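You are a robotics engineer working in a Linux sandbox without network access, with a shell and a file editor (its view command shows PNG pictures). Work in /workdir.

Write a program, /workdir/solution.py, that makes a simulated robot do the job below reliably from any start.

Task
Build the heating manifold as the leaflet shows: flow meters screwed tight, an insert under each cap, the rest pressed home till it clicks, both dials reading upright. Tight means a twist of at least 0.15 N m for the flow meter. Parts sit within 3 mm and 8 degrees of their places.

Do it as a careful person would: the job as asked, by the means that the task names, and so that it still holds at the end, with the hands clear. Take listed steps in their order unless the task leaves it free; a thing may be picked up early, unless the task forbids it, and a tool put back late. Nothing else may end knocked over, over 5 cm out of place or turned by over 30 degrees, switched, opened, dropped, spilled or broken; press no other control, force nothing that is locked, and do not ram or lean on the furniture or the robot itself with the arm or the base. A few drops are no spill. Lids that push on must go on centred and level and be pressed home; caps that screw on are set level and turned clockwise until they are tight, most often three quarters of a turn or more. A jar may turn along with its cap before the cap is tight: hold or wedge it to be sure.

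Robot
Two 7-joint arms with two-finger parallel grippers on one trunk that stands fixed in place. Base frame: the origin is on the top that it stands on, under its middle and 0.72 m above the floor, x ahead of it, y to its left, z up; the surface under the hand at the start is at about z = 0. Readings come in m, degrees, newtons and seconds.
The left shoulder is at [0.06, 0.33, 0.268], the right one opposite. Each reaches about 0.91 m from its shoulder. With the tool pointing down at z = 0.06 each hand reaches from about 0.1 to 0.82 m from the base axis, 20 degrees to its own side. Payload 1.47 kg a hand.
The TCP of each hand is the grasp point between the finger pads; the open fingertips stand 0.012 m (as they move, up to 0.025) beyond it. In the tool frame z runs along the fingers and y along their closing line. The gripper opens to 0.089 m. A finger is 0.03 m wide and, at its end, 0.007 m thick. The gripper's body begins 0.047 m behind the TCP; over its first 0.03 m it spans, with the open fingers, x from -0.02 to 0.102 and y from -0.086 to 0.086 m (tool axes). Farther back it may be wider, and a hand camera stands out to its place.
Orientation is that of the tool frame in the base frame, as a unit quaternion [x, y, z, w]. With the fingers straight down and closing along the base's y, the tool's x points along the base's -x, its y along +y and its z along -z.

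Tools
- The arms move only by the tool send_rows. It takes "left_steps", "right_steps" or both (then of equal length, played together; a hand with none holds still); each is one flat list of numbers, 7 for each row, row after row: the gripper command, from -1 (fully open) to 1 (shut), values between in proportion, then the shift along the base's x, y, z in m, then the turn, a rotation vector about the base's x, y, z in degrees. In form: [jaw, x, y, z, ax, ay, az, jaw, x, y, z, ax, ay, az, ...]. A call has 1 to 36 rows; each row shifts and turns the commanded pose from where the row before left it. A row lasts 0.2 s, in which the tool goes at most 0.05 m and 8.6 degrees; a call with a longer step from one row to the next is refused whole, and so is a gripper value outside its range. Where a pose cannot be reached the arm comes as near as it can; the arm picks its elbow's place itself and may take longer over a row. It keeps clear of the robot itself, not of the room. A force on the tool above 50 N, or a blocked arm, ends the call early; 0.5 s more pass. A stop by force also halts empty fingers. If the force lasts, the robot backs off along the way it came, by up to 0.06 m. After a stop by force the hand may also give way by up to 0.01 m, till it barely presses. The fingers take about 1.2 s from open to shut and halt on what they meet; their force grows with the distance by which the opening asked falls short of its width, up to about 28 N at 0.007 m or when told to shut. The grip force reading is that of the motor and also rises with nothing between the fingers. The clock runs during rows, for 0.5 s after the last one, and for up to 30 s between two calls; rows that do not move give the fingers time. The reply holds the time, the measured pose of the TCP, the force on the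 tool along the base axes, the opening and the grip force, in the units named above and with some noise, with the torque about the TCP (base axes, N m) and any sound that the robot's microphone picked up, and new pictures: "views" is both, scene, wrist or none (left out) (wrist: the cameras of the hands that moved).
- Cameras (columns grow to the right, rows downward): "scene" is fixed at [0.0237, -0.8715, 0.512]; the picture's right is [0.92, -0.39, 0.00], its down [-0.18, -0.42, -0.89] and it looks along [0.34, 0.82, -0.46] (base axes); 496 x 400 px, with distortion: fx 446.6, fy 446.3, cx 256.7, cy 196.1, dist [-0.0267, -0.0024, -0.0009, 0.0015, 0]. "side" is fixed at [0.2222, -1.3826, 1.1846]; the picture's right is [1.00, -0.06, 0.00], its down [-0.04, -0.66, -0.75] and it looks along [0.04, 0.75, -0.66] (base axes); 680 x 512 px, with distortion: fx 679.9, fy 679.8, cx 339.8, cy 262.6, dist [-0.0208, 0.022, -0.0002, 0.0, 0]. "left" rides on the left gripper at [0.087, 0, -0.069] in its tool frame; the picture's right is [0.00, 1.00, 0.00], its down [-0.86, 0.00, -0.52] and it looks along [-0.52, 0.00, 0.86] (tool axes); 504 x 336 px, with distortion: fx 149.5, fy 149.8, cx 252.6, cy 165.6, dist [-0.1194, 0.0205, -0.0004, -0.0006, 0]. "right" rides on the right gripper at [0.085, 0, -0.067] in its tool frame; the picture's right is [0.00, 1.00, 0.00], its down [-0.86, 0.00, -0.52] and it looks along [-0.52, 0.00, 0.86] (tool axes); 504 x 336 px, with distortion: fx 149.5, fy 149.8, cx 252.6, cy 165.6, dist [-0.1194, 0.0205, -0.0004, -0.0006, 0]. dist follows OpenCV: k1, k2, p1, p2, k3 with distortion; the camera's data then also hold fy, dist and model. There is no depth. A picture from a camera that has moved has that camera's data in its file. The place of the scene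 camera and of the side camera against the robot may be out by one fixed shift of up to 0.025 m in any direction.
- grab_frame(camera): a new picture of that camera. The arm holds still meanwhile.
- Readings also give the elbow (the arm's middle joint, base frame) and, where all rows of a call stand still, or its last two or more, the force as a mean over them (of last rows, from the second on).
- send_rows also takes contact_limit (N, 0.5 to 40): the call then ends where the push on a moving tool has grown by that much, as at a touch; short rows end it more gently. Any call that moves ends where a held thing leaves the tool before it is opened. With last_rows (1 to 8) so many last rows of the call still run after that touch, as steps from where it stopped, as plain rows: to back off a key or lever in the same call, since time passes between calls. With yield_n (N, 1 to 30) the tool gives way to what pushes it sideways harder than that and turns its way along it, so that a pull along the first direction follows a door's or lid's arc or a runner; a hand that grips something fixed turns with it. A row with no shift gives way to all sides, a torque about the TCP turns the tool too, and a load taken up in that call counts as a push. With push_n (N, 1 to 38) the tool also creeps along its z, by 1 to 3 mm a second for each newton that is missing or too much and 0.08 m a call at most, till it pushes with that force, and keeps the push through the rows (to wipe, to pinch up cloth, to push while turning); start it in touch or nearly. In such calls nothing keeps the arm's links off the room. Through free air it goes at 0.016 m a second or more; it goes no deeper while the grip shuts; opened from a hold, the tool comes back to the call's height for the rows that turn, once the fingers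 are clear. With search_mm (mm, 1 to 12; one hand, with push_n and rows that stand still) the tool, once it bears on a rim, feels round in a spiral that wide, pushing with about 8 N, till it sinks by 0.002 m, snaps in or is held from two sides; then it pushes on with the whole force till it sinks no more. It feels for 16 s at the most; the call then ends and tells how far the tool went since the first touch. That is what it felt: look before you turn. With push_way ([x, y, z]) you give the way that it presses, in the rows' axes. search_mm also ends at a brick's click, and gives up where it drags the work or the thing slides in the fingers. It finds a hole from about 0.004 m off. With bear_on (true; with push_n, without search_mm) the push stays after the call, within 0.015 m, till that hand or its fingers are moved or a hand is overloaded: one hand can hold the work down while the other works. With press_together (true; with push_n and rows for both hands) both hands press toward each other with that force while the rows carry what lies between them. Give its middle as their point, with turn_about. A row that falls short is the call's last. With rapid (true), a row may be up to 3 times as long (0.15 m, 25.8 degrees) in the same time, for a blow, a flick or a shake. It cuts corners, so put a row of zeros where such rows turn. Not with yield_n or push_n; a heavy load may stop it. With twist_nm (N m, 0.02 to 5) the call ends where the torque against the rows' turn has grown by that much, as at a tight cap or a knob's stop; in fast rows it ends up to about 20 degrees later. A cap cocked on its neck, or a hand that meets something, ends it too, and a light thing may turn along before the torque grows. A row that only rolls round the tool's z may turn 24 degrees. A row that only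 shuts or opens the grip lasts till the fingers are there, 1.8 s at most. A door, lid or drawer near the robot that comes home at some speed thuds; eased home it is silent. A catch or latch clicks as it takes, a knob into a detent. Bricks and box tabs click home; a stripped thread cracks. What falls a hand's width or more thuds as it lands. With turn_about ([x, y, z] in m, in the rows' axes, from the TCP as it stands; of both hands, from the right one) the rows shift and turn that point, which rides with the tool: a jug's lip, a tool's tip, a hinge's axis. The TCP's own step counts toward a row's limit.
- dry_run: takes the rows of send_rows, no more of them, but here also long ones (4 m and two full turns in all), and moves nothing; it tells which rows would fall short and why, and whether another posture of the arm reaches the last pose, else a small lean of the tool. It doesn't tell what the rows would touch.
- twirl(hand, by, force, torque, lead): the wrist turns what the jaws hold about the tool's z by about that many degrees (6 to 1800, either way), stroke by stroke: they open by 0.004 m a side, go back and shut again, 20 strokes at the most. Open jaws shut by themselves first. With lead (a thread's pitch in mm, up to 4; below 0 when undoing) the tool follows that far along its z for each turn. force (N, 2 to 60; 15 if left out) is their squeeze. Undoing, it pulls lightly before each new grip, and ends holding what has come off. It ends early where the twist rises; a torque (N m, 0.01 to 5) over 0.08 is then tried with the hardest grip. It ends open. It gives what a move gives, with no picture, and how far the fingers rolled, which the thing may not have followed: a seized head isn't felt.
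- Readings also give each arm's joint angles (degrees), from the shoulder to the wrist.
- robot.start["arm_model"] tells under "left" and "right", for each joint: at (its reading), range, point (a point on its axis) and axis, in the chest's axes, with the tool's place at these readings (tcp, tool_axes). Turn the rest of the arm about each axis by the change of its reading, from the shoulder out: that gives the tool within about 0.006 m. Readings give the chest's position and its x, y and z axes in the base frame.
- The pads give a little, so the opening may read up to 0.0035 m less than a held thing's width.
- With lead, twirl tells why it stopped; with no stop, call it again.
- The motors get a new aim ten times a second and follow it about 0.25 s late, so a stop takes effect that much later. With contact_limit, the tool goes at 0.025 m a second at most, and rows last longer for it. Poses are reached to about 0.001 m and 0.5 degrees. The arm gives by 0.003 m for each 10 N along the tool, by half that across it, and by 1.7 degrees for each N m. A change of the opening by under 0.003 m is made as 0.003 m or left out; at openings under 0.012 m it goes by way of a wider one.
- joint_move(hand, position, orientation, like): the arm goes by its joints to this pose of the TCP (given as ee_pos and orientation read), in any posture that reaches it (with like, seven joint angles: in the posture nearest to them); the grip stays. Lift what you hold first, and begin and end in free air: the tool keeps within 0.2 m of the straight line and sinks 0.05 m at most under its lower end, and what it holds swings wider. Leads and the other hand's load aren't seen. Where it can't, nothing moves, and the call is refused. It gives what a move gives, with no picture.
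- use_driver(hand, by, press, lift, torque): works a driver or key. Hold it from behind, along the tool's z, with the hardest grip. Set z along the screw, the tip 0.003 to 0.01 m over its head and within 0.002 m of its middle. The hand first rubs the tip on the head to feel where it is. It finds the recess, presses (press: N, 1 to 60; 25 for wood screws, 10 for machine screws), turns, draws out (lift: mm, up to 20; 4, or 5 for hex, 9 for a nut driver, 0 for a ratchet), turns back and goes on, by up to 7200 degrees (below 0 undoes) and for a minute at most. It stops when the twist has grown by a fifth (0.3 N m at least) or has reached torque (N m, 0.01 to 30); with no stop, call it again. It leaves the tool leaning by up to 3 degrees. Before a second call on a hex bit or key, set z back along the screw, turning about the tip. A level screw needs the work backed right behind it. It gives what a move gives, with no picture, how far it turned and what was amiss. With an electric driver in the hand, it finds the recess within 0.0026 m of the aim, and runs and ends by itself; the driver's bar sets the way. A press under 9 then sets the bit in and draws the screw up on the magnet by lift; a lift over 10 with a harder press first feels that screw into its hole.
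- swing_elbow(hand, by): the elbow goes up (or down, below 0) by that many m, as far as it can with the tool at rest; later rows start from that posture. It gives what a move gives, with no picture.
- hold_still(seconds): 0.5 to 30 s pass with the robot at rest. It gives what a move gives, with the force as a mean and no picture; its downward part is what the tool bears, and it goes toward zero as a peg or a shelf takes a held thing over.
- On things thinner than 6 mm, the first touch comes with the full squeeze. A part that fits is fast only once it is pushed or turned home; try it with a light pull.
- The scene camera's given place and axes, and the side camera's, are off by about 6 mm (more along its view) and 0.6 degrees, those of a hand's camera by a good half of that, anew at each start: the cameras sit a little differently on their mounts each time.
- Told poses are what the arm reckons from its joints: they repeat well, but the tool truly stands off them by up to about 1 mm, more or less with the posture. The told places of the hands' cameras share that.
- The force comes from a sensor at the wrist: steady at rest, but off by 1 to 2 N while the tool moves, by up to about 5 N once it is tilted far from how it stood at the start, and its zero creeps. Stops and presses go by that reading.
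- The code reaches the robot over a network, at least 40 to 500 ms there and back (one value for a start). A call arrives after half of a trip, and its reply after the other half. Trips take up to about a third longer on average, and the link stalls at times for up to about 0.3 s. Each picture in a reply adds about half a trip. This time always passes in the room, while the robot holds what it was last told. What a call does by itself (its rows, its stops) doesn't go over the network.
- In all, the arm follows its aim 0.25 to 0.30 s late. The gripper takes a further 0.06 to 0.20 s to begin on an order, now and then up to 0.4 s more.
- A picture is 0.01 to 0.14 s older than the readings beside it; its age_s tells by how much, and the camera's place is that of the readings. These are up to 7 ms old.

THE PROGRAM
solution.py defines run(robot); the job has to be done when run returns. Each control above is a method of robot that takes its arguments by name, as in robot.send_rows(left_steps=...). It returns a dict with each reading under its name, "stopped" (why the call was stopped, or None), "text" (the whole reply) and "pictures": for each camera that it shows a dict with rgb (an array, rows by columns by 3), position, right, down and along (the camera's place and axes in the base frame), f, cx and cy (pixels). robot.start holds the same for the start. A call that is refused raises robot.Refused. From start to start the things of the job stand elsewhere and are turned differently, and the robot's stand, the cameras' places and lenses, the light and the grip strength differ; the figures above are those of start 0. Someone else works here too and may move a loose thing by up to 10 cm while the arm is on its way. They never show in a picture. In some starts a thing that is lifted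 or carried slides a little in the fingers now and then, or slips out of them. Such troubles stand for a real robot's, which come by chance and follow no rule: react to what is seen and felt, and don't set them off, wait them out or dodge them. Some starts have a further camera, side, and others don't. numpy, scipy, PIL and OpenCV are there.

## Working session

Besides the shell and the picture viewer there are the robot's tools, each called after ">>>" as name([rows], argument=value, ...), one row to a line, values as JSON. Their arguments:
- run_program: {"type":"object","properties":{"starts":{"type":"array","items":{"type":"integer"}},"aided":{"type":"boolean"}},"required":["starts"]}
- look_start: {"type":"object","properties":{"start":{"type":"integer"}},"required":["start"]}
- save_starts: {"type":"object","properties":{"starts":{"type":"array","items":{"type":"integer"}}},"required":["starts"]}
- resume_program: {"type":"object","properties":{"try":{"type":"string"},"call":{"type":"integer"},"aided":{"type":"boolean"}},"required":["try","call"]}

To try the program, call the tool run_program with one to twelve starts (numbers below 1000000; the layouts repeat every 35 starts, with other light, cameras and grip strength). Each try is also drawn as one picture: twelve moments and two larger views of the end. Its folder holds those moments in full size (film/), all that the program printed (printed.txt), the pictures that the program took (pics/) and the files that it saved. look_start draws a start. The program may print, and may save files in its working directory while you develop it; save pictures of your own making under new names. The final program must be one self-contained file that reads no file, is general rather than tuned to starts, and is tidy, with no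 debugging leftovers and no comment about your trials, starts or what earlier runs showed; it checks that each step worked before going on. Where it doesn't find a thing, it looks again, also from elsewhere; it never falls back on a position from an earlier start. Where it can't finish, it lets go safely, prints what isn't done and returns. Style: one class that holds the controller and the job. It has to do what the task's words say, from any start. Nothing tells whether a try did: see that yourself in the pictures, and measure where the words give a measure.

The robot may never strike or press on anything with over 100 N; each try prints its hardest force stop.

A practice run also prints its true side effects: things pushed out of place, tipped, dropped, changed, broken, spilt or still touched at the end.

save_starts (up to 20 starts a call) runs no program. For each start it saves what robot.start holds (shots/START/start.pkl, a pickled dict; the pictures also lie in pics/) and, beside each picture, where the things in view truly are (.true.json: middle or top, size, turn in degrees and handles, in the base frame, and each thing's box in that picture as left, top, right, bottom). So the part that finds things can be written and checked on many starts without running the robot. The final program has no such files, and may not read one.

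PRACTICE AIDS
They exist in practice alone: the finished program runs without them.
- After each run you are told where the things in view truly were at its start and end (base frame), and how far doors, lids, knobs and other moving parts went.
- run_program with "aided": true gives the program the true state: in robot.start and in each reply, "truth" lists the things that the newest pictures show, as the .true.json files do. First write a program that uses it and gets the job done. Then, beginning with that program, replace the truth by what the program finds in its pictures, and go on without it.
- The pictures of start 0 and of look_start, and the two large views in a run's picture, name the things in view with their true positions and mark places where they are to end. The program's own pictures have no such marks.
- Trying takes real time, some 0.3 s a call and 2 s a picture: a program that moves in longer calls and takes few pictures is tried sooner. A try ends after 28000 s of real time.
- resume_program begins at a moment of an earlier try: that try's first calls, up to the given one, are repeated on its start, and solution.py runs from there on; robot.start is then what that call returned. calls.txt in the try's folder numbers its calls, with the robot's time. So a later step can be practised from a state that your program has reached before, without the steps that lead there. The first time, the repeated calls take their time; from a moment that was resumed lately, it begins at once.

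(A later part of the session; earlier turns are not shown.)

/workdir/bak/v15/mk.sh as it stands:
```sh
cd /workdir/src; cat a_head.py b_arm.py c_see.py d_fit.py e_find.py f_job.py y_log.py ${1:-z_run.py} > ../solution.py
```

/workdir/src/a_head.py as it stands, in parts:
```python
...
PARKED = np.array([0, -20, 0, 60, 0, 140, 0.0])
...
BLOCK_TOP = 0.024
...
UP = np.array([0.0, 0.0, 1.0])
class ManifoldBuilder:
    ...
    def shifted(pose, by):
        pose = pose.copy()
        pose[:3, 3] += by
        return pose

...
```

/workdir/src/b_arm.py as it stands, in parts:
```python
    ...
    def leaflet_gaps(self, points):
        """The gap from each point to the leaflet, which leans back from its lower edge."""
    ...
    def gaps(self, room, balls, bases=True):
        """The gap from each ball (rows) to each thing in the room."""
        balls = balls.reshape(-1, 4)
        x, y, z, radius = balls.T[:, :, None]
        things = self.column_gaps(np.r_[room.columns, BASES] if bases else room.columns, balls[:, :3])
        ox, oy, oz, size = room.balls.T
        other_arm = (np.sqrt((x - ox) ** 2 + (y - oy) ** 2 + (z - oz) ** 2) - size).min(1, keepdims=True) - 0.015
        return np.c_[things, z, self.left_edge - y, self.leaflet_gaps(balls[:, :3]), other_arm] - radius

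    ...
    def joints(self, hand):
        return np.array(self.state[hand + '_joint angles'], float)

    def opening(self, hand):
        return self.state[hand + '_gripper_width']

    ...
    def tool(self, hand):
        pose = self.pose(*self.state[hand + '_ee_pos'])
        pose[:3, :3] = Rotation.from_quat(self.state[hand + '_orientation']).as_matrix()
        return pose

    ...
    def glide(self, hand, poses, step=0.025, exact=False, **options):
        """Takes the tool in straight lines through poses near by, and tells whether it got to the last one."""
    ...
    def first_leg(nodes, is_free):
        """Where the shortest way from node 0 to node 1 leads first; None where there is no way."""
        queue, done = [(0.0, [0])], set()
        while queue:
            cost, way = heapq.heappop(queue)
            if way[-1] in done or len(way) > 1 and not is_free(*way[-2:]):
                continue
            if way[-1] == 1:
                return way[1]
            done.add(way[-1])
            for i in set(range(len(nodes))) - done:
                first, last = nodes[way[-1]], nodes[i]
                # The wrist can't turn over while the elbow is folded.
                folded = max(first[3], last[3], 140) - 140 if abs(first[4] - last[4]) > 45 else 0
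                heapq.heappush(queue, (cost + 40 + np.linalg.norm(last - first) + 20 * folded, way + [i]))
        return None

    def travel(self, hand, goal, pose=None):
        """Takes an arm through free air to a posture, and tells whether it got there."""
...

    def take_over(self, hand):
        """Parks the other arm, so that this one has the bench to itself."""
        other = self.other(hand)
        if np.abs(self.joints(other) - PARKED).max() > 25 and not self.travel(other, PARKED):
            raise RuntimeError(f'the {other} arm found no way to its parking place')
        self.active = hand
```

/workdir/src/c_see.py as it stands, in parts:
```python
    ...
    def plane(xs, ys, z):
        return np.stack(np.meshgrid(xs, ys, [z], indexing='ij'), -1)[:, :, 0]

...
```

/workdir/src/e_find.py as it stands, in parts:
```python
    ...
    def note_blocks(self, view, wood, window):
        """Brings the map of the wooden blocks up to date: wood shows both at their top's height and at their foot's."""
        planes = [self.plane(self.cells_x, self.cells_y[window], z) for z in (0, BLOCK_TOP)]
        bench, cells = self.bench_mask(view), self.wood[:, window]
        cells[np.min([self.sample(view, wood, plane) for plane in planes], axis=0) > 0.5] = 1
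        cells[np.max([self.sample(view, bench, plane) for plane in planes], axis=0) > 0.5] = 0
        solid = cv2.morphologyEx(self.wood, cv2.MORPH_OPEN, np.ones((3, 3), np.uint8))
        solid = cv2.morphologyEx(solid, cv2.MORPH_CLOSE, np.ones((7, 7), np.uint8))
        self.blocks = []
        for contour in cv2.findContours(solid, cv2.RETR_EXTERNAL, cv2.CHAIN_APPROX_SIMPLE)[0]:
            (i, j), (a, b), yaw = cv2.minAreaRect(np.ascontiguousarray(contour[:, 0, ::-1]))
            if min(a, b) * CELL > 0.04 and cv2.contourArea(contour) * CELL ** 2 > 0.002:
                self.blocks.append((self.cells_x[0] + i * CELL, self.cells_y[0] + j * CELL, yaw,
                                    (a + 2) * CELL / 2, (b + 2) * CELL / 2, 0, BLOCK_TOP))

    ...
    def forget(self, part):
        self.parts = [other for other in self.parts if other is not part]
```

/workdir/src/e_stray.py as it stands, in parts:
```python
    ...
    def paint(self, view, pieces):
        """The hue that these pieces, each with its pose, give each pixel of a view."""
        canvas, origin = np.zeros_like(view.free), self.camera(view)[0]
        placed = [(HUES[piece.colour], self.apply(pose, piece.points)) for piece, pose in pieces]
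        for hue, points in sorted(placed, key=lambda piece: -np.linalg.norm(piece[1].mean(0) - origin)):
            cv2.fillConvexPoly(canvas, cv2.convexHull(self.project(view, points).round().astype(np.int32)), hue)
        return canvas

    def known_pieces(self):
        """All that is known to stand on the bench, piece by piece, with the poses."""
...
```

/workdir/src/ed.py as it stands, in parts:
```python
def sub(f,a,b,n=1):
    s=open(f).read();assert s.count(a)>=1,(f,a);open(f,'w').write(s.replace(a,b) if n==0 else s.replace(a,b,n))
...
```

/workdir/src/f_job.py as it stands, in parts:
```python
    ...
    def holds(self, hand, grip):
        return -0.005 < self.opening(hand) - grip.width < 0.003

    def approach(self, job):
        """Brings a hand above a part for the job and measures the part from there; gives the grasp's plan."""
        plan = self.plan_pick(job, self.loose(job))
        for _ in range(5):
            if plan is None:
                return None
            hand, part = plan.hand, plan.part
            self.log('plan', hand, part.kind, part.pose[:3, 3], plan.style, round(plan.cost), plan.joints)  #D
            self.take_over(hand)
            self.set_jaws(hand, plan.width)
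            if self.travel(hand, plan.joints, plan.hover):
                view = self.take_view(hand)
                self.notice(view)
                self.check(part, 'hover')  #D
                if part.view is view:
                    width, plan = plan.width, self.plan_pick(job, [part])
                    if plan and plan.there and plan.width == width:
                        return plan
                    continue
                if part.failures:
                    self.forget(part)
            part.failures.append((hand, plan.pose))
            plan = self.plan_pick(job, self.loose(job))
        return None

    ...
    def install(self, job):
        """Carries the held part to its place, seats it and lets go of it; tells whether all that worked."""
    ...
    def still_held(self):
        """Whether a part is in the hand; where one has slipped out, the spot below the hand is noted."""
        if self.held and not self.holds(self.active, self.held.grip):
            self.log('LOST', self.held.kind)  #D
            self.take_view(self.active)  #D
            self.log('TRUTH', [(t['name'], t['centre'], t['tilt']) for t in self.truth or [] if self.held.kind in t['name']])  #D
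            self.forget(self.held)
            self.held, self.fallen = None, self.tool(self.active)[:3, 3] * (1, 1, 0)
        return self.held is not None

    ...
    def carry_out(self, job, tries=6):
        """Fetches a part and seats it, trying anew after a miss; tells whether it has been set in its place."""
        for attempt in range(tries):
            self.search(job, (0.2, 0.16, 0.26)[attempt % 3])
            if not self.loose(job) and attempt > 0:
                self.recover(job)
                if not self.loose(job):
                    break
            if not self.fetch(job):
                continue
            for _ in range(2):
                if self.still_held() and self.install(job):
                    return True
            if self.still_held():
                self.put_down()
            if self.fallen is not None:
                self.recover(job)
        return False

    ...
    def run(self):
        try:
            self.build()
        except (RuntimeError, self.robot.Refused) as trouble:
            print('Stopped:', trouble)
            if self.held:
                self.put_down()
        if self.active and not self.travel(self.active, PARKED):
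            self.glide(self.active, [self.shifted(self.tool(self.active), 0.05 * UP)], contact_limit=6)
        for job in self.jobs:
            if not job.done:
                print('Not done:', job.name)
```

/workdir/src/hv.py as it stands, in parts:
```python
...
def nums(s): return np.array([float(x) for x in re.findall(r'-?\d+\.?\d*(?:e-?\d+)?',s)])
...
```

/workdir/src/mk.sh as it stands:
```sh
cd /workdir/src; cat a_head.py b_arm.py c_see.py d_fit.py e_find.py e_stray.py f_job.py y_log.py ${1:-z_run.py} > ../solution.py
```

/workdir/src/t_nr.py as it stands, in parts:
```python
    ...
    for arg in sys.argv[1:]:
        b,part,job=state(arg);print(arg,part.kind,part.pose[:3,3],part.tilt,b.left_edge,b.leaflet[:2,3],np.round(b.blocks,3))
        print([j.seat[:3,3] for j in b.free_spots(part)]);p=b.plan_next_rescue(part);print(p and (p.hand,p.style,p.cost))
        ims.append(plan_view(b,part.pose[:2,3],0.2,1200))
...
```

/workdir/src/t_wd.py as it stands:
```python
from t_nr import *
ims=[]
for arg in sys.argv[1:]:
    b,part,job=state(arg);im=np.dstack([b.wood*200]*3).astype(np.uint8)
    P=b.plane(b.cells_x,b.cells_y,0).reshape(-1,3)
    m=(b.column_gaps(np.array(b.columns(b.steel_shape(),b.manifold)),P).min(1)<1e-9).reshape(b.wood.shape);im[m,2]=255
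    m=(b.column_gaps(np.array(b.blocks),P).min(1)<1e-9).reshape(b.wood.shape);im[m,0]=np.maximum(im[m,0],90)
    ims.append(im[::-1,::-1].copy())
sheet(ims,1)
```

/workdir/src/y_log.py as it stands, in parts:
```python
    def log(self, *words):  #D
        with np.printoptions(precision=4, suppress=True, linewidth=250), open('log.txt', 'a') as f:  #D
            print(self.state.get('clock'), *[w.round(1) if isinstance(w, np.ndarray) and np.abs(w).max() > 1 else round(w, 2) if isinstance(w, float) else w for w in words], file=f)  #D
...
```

```bash
cd /workdir/src; cat > t_leg2.py <<'E'
from hv import *
for d in sorted(glob.glob('/workdir/runs/0[12][0-9]_start*')):
    if int(d.split('/')[-1][:3])<16 or not os.path.exists(d+'/log.txt'): continue
    prev={};n=0;ref=0
    for l in open(d+'/log.txt'):
        if ' REFUSED ' in l: ref+=1
        m=re.match(r'\S+\s+(\S+) ([lr]) \[(.*?)\] \[(.*?)\] (\S*) ?F',l)
        if not m: continue
        q=nums(m.group(4));h=m.group(2)
        if m.group(1)=='joint_move' and m.group(5) and h in prev:
            if abs(q[4]-prev[h][4])>85 or abs(q[5]-prev[h][5])>115: print(d[-11:],l[:6],prev[h].astype(int),q.astype(int),m.group(5))
        prev[h]=q
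E
python t_leg2.py; cd ../runs; grep -c REFUSED 019_*/log.txt 021_*/log.txt | tr '\n' ' '; grep -h "^[0-9.]* plan" 019_*/log.txt 016_*/log.txt | python -c "
import sys,re
n=f=0
for l in sys.stdin:
    v=[float(x) for x in re.findall(r'-?\d+\.?\d*',l[l.rindex('['):])];n+=1
    if abs(v[4])>90: f+=1;print(l[:150].strip())
print(n,f)"
```

```text
016_start36 785.5  [  0 -20   0  60   0 140   0] [-67 -46  29  70 150 -65 161] 228.0
016_start36 793.8  [-73 -52  29  94 161 -42 108] [-52 -53  28 109 -76 -28 174] 78.0
016_start36 817.8  [ -28  -43   45  127 -147  -42   13] [  34  -25    0  115 -157   86   13] 1.0
016_start41 866.2  [  8 -24  25 141 -79  38  75] [ 73 -56 -38 161 151 -12   2] 8.0
016_start48 418.6  [ 21 -25 -22 150 -11  54 -41] [ -1 -53 -47 154 151 -15 -38] 7.0
016_start63 360.1  [  5 -13  -2 133  -1  57  26] [-20 -25  -3 115 155  84  86] 4.0
016_start63 818.6  [ 42 -25   1  60   3  60  -2] [-27 -25  -1  60 158  60 -46] 4.0
018_start13 413.9  [  1 -20   0  59   0 140   0] [131 -47  24  68  95 -92 -84] 175.0
018_start13 418.4  [131 -47  24  68  95 -92 -84] [-47 -25  -1  61 155  60  29] 3.0
018_start13 1540.2 [ 64 -25   3 115 -96  84 -51] [ 61 -35   1 131   0  83 -59] 1.0
018_start26 2715.2 [ 43   0   4  85 -89  60 -70] [  1 -19   0  59   0 141   1] 1.0
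/018_start3 710.7  [ -62  -54   25  156 -167  -14 -150] [ -29  -38   -2  154   -1   63 -150] 2.0
/018_start3 1213.0 [ 50  -5  10 141   1  44  58] [  26   -1   -2  128 -118  -21   31] 2.0
/018_start3 1239.0 [  64  -25   -2  115 -116   86  -39] [ 54 -31   0 140   0  71 -36] 0.0
/018_start3 1397.6 [  50   16    2  116   64   46 -111] [ 79  16  -3 131 -42  52 -42] 3.0
/018_start3 1508.7 [ 46 -20   1 114  33  63  -1] [  64  -25    0   61 -128   61  -27] 2.0
/018_start3 1525.5 [  58  -25    0  115 -113   85  -44] [ 51 -27   0 138   0  70 -69] 0.0
019_start74 1121.2 [ 53 -19   0 144   0  56 -97] [  24   -7    4  144 -131  -36   83] 4.0
019_start74 1154.1 [  61  -25    0  115 -108   85  -46] [ 58 -28   1 138   0  70 -32] 1.0
019_start74 1841.8 [  37  -25    0  115   57   85 -111] [ 63  12   6 139 -60  58 -34] 6.0
019_start74 1882.9 [ 74   4   5 152  48 -34   4] [45 18 -6 93 25 90 -4] 1.0
/021_start1 1367.0 [-16 -30   0 162   0  48  43] [ 11 -21 -11 163 153 -28  59] 1.0
/021_start1 1383.2 [  3 -25  -2 115 150  85  61] [-16 -30   0 162   0  48  43] 0.0
/021_start1 2030.2 [ -90  -22   -4  154 -136  -18   16] [-37 -38  -1 154  -1  63  52] 1.0
021_start17 621.9  [ -24  -40   -3  146   -2   73 -146] [ -11  -25   -2  115  156   85 -128] 2.0
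021_start17 978.9  [ -5 -25  -1 115 148  85 -54] [-34 -39  -1 134   0  85 -64] 1.0
021_start17 2275.6 [ -14    7   -4  150 -131  -74   20] [-31  -8  48 152  12 -34  32] 2.0
021_start18 1921.5 [  7 -25   0  61  61  45  71] [ 10   0  -2  85 164 -31  84] 10.0
021_start18 1978.6 [ -1 -20   0  59   0 140   0] [-46  33 117  50 122 -23 -30] 113.0
021_start18 2208.4 [  4 -31  -1 108  99  85  79] [  1 -19   0  59   0 141   0] 1.0
/021_start8 393.0  [ 45 -22 -28 148 -13  54 -49] [ 16 -52 -50 153 150 -14 -99] 8.0
019_start71/log.txt:1 019_start73/log.txt:0 019_start74/log.txt:40 019_start76/log.txt:0 019_start79/log.txt:0 019_start81/log.txt:0 021_start1/log.txt:13 021_start17/log.txt:27 021_start18/log.txt:14 021_start4/log.txt:1 021_start8/log.txt:1 770.2 plan right cap [ 0.1805 -0.2093  0.    ] (0.035, 0, 0, -0.009) 210 [  -7.3  -22.5   42.   160.4 -156.1  -39.2   13.5]
800.5 plan right cap [ 0.2159 -0.2672  0.    ] (0.035, -165, 0, 0) 110 [ -34.2  -22.1   43.7  159.8 -155.7  -39.2  153. ]
844.4 plan right cap [ 0.2169 -0.2667  0.    ] (0.035, 60, 0, -0.009) 198 [ 72.9 -24.8 -39.7 160.3 156.3 -41.8  -6. ]
412.2 plan left flow meter [0.1497 0.5006 0.012 ] (0.027, -15, 0, 0) 108 [ -1.6 -22.2 -48.2 153.7 156.2 -44.1 -45. ]
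402.7 plan left flow meter [0.2037 0.4844 0.012 ] (0.027, -45, 0, 0) 115 [ 21.5 -20.4 -56.4 150.2 155.4 -44.1 -60. ]
349.5 plan left flow meter [0.1706 0.4232 0.012 ] (0.027, 90, 0, 0) 99 [ 10.4 -31.4 -34.6 162.8 155.9 -46.4  87. ]
502.3 plan left flow meter [0.2016 0.4643 0.012 ] (0.027, -75, 0, 0) 109 [ 18.9 -22.3 -49.7 153.3 155.5 -44.2 -85.5]
512.0 plan left flow meter [0.2027 0.4674 0.012 ] (0.027, -90, 0, 0) 101 [  18.6  -21.4  -50.3  152.6  156.1  -44.  -102. ]
807.7 plan left valve insert [0.1224 0.459  0.006 ] (0.022, -30, 15, 0) 133 [-30.6 -17.9  -0.  161.6 159.8 -45.7 -45. ]
357 9
```

```bash
cd /workdir/src; cat ed.py; mkdir -p ../bak/v17 && cp [a-f]_*.py y_log.py ../bak/v17/; cat > /tmp/e1.py <<'E'
from ed import sub, between
sub('e_find.py','''        planes = [self.plane(self.cells_x, self.cells_y[window], z) for z in (0, BLOCK_TOP)]
''','''        wood = wood * (cv2.dilate(self.paint(view, self.known_pieces()), np.ones((7, 7), np.uint8)) == 0)
        planes = [self.plane(self.cells_x, self.cells_y[window], z) for z in (0, BLOCK_TOP)]
''')
sub('b_arm.py','''        return np.c_[things, z, self.left_edge - y, self.leaflet_gaps(balls[:, :3]), other_arm] - radius''',
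'''        return np.c_[things, z, self.left_edge - y - 0.3 * radius, self.leaflet_gaps(balls[:, :3]), other_arm] - radius''')
sub('b_arm.py','''                # The wrist can't turn over while the elbow is folded.
                folded = max(first[3], last[3], 140) - 140 if abs(first[4] - last[4]) > 45 else 0
''','''                # The wrist can't turn over while it is bent far, or while the elbow is folded.
                folded = max(np.max([first[[3, 5]], last[[3, 5]]] - np.array([140, 100])), 0) * (abs(first[4] - last[4]) > 45)
''')
sub('b_arm.py','''    def take_over(self, hand):
        """Parks the other arm, so that this one has the bench to itself."""
        other = self.other(hand)
        if np.abs(self.joints(other) - PARKED).max() > 25 and not self.travel(other, PARKED):
            raise RuntimeError(f'the {other} arm found no way to its parking place')
''','''    def park(self, hand):
        """Takes an arm to its parking place, rising a little where it finds no way; tells whether it got there."""
        for _ in range(4):
            if np.abs(self.joints(hand) - PARKED).max() < 25 or self.travel(hand, PARKED):
                return True
            self.glide(hand, [self.shifted(self.tool(hand), 0.04 * UP)], contact_limit=6)
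        return False

    def take_over(self, hand):
        """Parks the other arm, so that this one has the bench to itself."""
        if not self.park(self.other(hand)):
            raise RuntimeError(f'the {self.other(hand)} arm found no way to its parking place')
''')
sub('f_job.py','''        if self.active and not self.travel(self.active, PARKED):
            self.glide(self.active, [self.shifted(self.tool(self.active), 0.05 * UP)], contact_limit=6)
''','''        if self.active:
            self.park(self.active)
''')
sub('f_job.py','''        if self.held and not self.holds(self.active, self.held.grip):
            self.log('LOST', self.held.kind)  #D
''','''        part, hand = self.held, self.active
        if part and not self.holds(hand, part.grip) and self.opening(hand) > 0.002:  # it is caught by another piece
            self.log('SHIFTED', part.kind, self.opening(hand))  #D
            part.astray, part.grip = True, Record(width=self.opening(hand) + 0.001)
            part.hold = self.shifted(part.hold, -0.012 * self.tool(hand)[2, :3])
        elif part and not self.holds(hand, part.grip):
            self.log('LOST', self.held.kind)  #D
''')
sub('f_job.py','''            self.forget(self.held)
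            self.held, self.fallen = None, self.tool(self.active)[:3, 3] * (1, 1, 0)
''','''            self.forget(part)
            self.held, self.fallen = None, self.tool(hand)[:3, 3] * (1, 1, 0)
''')
sub('f_job.py','''                if self.still_held() and self.install(job):''','''                if self.still_held() and not self.held.astray and self.install(job):''')
E
python /tmp/e1.py; sh mk.sh; rm ../w/nr_*; python t_nr.py 021_1:686.2 021_4:662 021_18:1333;python t_wd.py 021_1:686.2 021_4:662 021_18:1333
```

```text
def sub(f,a,b,n=1):
    s=open(f).read();assert s.count(a)>=1,(f,a);open(f,'w').write(s.replace(a,b) if n==0 else s.replace(a,b,n))
def between(f,a,b,new):
    s=open(f).read();i=s.index(a);j=s.index(b,i) if b else len(s);open(f,'w').write(s[:i]+new+s[j:])
021_1:686.2 valve insert [0.3106 0.1183 0.0068] 78.0 0.5800000000000014 [ 0.49 -0.14] [[ 0.413 -0.053 48.576  0.029  0.043  0.     0.024]
 [ 0.389  0.245 67.85   0.14   0.074  0.     0.024]
 [ 0.34  -0.509 59.036  0.062  0.059  0.     0.024]
 [ 0.212 -0.207 51.34   0.027  0.032  0.     0.024]
 [ 0.232 -0.093  9.689  0.048  0.081  0.     0.024]]
[array([0.2244, 0.3076, 0.    ]), array([0.2846, 0.3874, 0.    ]), array([0.224 , 0.2076, 0.    ])]
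None
021_4:662 valve insert [0.313  0.5703 0.0068] 78.0 0.9750000000000019 [0.515 0.305] [[ 0.379  0.628 23.385  0.075  0.157  0.     0.024]
 [ 0.249  0.268 86.1    0.129  0.056  0.     0.024]
 [ 0.214 -0.128 64.799  0.063  0.058  0.     0.024]]
[array([0.2241, 0.6271, 0.    ]), array([ 0.4027, -0.1133,  0.    ]), array([0.3238, 0.4669, 0.    ])]
None
021_18:1333 thermometer [ 0.1827 -0.1153  0.0342] 180.0 0.4800000000000013 [ 0.48  -0.205] [[ 0.405 -0.22  18.435  0.031  0.066  0.     0.024]
 [ 0.342  0.115 32.735  0.059  0.142  0.     0.024]
 [ 0.238 -0.129 90.     0.089  0.034  0.     0.024]
 [ 0.158 -0.606 28.072  0.059  0.064  0.     0.024]]
[array([ 0.3237, -0.5721,  0.    ]), array([ 0.2438, -0.4721,  0.    ]), array([ 0.4037, -0.6321,  0.    ])]
('right', (0, 60, -0.014, 0.004), np.float64(207.29435613695296))Traceback (most recent call last):
  File "/tmp/e1.py", line 1, in <module>
    from ed import sub, between
ModuleNotFoundError: No module named 'ed'
```

View /workdir/w/o.png

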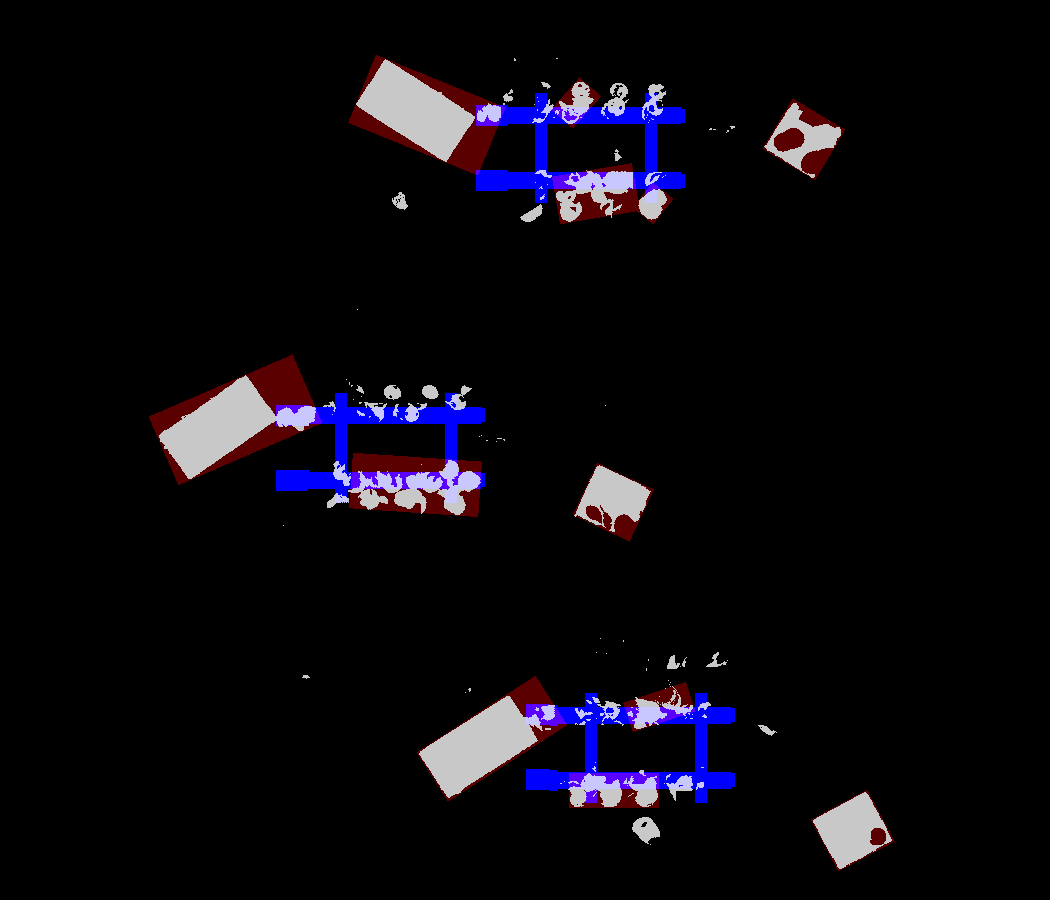

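```bash
cd /workdir/src; PYTHONPATH=. python /tmp/e1.py; sh mk.sh; rm ../w/nr_*; sed -i 's/b.leaflet\[:2,3\],np.round(b.blocks,3))/np.round(b.blocks,3)[:,[0,1,3,4]].tolist())/; s/print(\[j.seat\[:3,3\] for j in b.free_spots(part)\]);//' t_nr.py; python t_nr.py 021_1:686.2 021_4:662 021_18:1333
```

```text
021_1:686.2 valve insert [0.3106 0.1183 0.0068] 78.0 0.5800000000000014 [[0.397, 0.267, 0.11, 0.058], [0.34, -0.509, 0.061, 0.059]]
('right', (165, 0, 0, 0.008), np.float64(-12.878142502780797))
021_4:662 valve insert [0.313  0.5703 0.0068] 78.0 0.9750000000000019 [[0.364, 0.665, 0.057, 0.112], [0.214, -0.128, 0.063, 0.058]]
('left', (180, -15, 0.009, 0.001), np.float64(247.49018663427083))
021_18:1333 thermometer [ 0.1827 -0.1153  0.0342] 180.0 0.4800000000000013 [[0.326, 0.142, 0.057, 0.11], [0.158, -0.606, 0.059, 0.064]]
('right', (0, 60, -0.014, 0.004), np.float64(205.80182316459837))
```

```bash
cd /workdir/src; cat t_plan.py; time python t_plan.py 18 26 1 2>&1 | cut -c1-400
```

```text
# offline feasibility of every pick and place, from the truth
from t_scene import *
os.chdir('/tmp')
for n in map(int,sys.argv[1:]):
    r,b=scene(n);t0=time.time();out=[]
    b.log=lambda *a: out.append(f'<{a[1]} {a[2]:.0f} {a[3] and round(a[3])}>') if a[0]=='ASIDE' else None
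    for v in b.first_views.values(): b.note_bench(v)
    for job in b.jobs: job.seat=b.manifold@job.seat
    b.take_over('left');b.search=lambda *a:None;b.survey=lambda:None
    def jump(hand,P,like):
        q=b.posture_near(hand,P,like);b.call('joint_move',hand=hand,position=P[:3,3],orientation=Rotation.from_matrix(P[:3,:3]).as_quat(),like=like if q is None else q)
    def co(job,tries=0):
        p=b.plan_pick(job,b.loose(job))
        if p is None: out.append(job.kind[:3].upper()+'!!');return False
        b.take_over(p.hand);r.st[p.hand+'_gripper_width']=b.state[p.hand+'_gripper_width']=p.width
        ok=b.travel(p.hand,p.joints,p.hover);p.part.hold=np.linalg.inv(p.pose)@p.part.pose;b.held=p.part
        jump(p.hand,b.free_above(p.pose,b.carried_balls(p.hand),b.room(p.hand),0.04),p.joints)
        o=min(b.place_options(p.hand,job,p.part,p.part.hold,p.grip),key=lambda o:o.cost+0.05*np.linalg.norm(o.joints-p.joints))
        ok2=b.travel(p.hand,o.joints,o.hover);b.held=None;p.part.fitted=job.fitting;p.part.pose=o.pose@p.part.hold;job.done=True
        jump(p.hand,b.free_above(o.pose,b.carried_balls(p.hand),b.room(p.hand),0.055),o.joints)
        s=p.hand[0]+(f'{p.style[2]:+d}' if p.style[2] else '')+(f'o{round(p.style[3]*1000)}' if p.style[3] else '')+('F' if abs(p.joints[4])>90 else '')+('f' if abs(o.joints[4])>90 else '')+('' if ok and ok2 else 'WAY!')+(f'({p.cost:.0f})' if p.cost>150 else '')
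        out.append(s if job.fitting else f'[{round(p.style[0]*1000)}{s}]');return True
    b.carry_out=co;M=b.manifold;b.manifold=M
    for job in b.jobs: job.seat=np.linalg.inv(M)@job.seat
    b.build()
    print(n,round(time.time()-t0),len(r.log),' '.join(out),flush=True)
18 65 98 l l l r r-15 r r r r-15 r r-15 l-15 r r-15 r r r r
26 66 105 l r r r r-15 r r r r-15 r l l+15o5 r r-15 r r r r
1 54 100 l l l l l l l l l l l+15 l+15 r r r r r r
real	3m6.624s
user	3m3.114s
sys	0m1.099s
```

```bash
cd /workdir/runs; awk '$1>1700 && $1<2000' 021_start18/log.txt | grep -v "joint_move\|REFUSED\| view \|patch" | cut -c1-190 | head -50
```

```text
1851.5 stray flow meter [0.452  0.485  0.0135] [189.9  90. ] 949 [0.452  0.485  0.0135] [189.9  90. ] 949 0.67
1851.5 truth FOUND flow meter err [-1.4  0.1  0.5] yaw -260.1 100.0 tilt 85
1851.5 RESCUE left 90 90 (270, -30, 0.005, 0.004) 94 [0.3777 0.2878 0.0175] [ -8.8   5.6  -0.  138.2 -45.5  46.9 -54. ]
1862.5     send_rows l [0.246  0.3298 0.6285] [  3 -20  -1  59  -1 140   1]  F [-0.8, -0.4, 0.4] w 0.0741 {'e, trunk or arm so far': '58 N', 'stops so far': 4}
1869.3     send_rows l [0.4495 0.4756 0.0835] [ -3   6  -6 139 -45  45 -54]  F [-2.1, -2.5, 0.8] w 0.0749 {'stopped': "the force on the tool changed by as much as was asked; the commanded po
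1869.3 MISSED
1870.3     send_rows l [0.4469 0.4739 0.0875] [ -3   6  -6 138 -43  46 -56]  F [-1.7, -8.2, -3.8] w 0.0745 {'e, trunk or arm so far': '58 N', 'stops so far': 4}
1904.5 stray flow meter [0.4492 0.4838 0.0135] [179.9  90. ] 925 [0.4492 0.4838 0.0135] [179.9  90. ] 925 0.64
1904.5 truth FOUND flow meter err [-4.3 -0.2  0.5] yaw 89.9 100.0 tilt 85
1904.5 RESCUE left 90 90 (270, -15, -0.009, 0.004) 169 [0.3777 0.2878 0.0175] [ -7.6  24.5  -0.  111.5 156.5 -44.4  99. ]
1924.3     send_rows l [0.4431 0.4686 0.0839] [ -8  24   0 112 157 -44  99]  F [-1.1, -5.0, 0.6] w 0.0741 {'stopped': "the force on the tool changed by as much as was asked; the commanded po
1924.3 MISSED
1925.3     send_rows l [0.4432 0.4679 0.084 ] [ -9  24   1 112 158 -44  98]  F [-2.7, -9.1, -3.9] w 0.0741 {'e, trunk or arm so far': '58 N', 'stops so far': 4}
1963.0 stray flow meter [0.4501 0.4855 0.0135] [180.6  90. ] 955 [0.4501 0.4855 0.0135] [180.6  90. ] 955 0.64
1963.0 truth FOUND flow meter err [-3.4  1.4  0.5] yaw -269.4 100.0 tilt 85
1963.0 RESCUE left 90 90 (255, -30, 0.005, 0.004) 181 [0.3777 0.2878 0.0175] [  2.3  20.8  -0.  125.2 128.8 -39.2 120. ]
1972.9     send_rows l [0.2456 0.33   0.6287] [ -1 -20   0  59   0 140   0]  F [-0.9, 0.1, 0.5] w 0.0741 {'e, trunk or arm so far': '58 N', 'stops so far': 4}
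```

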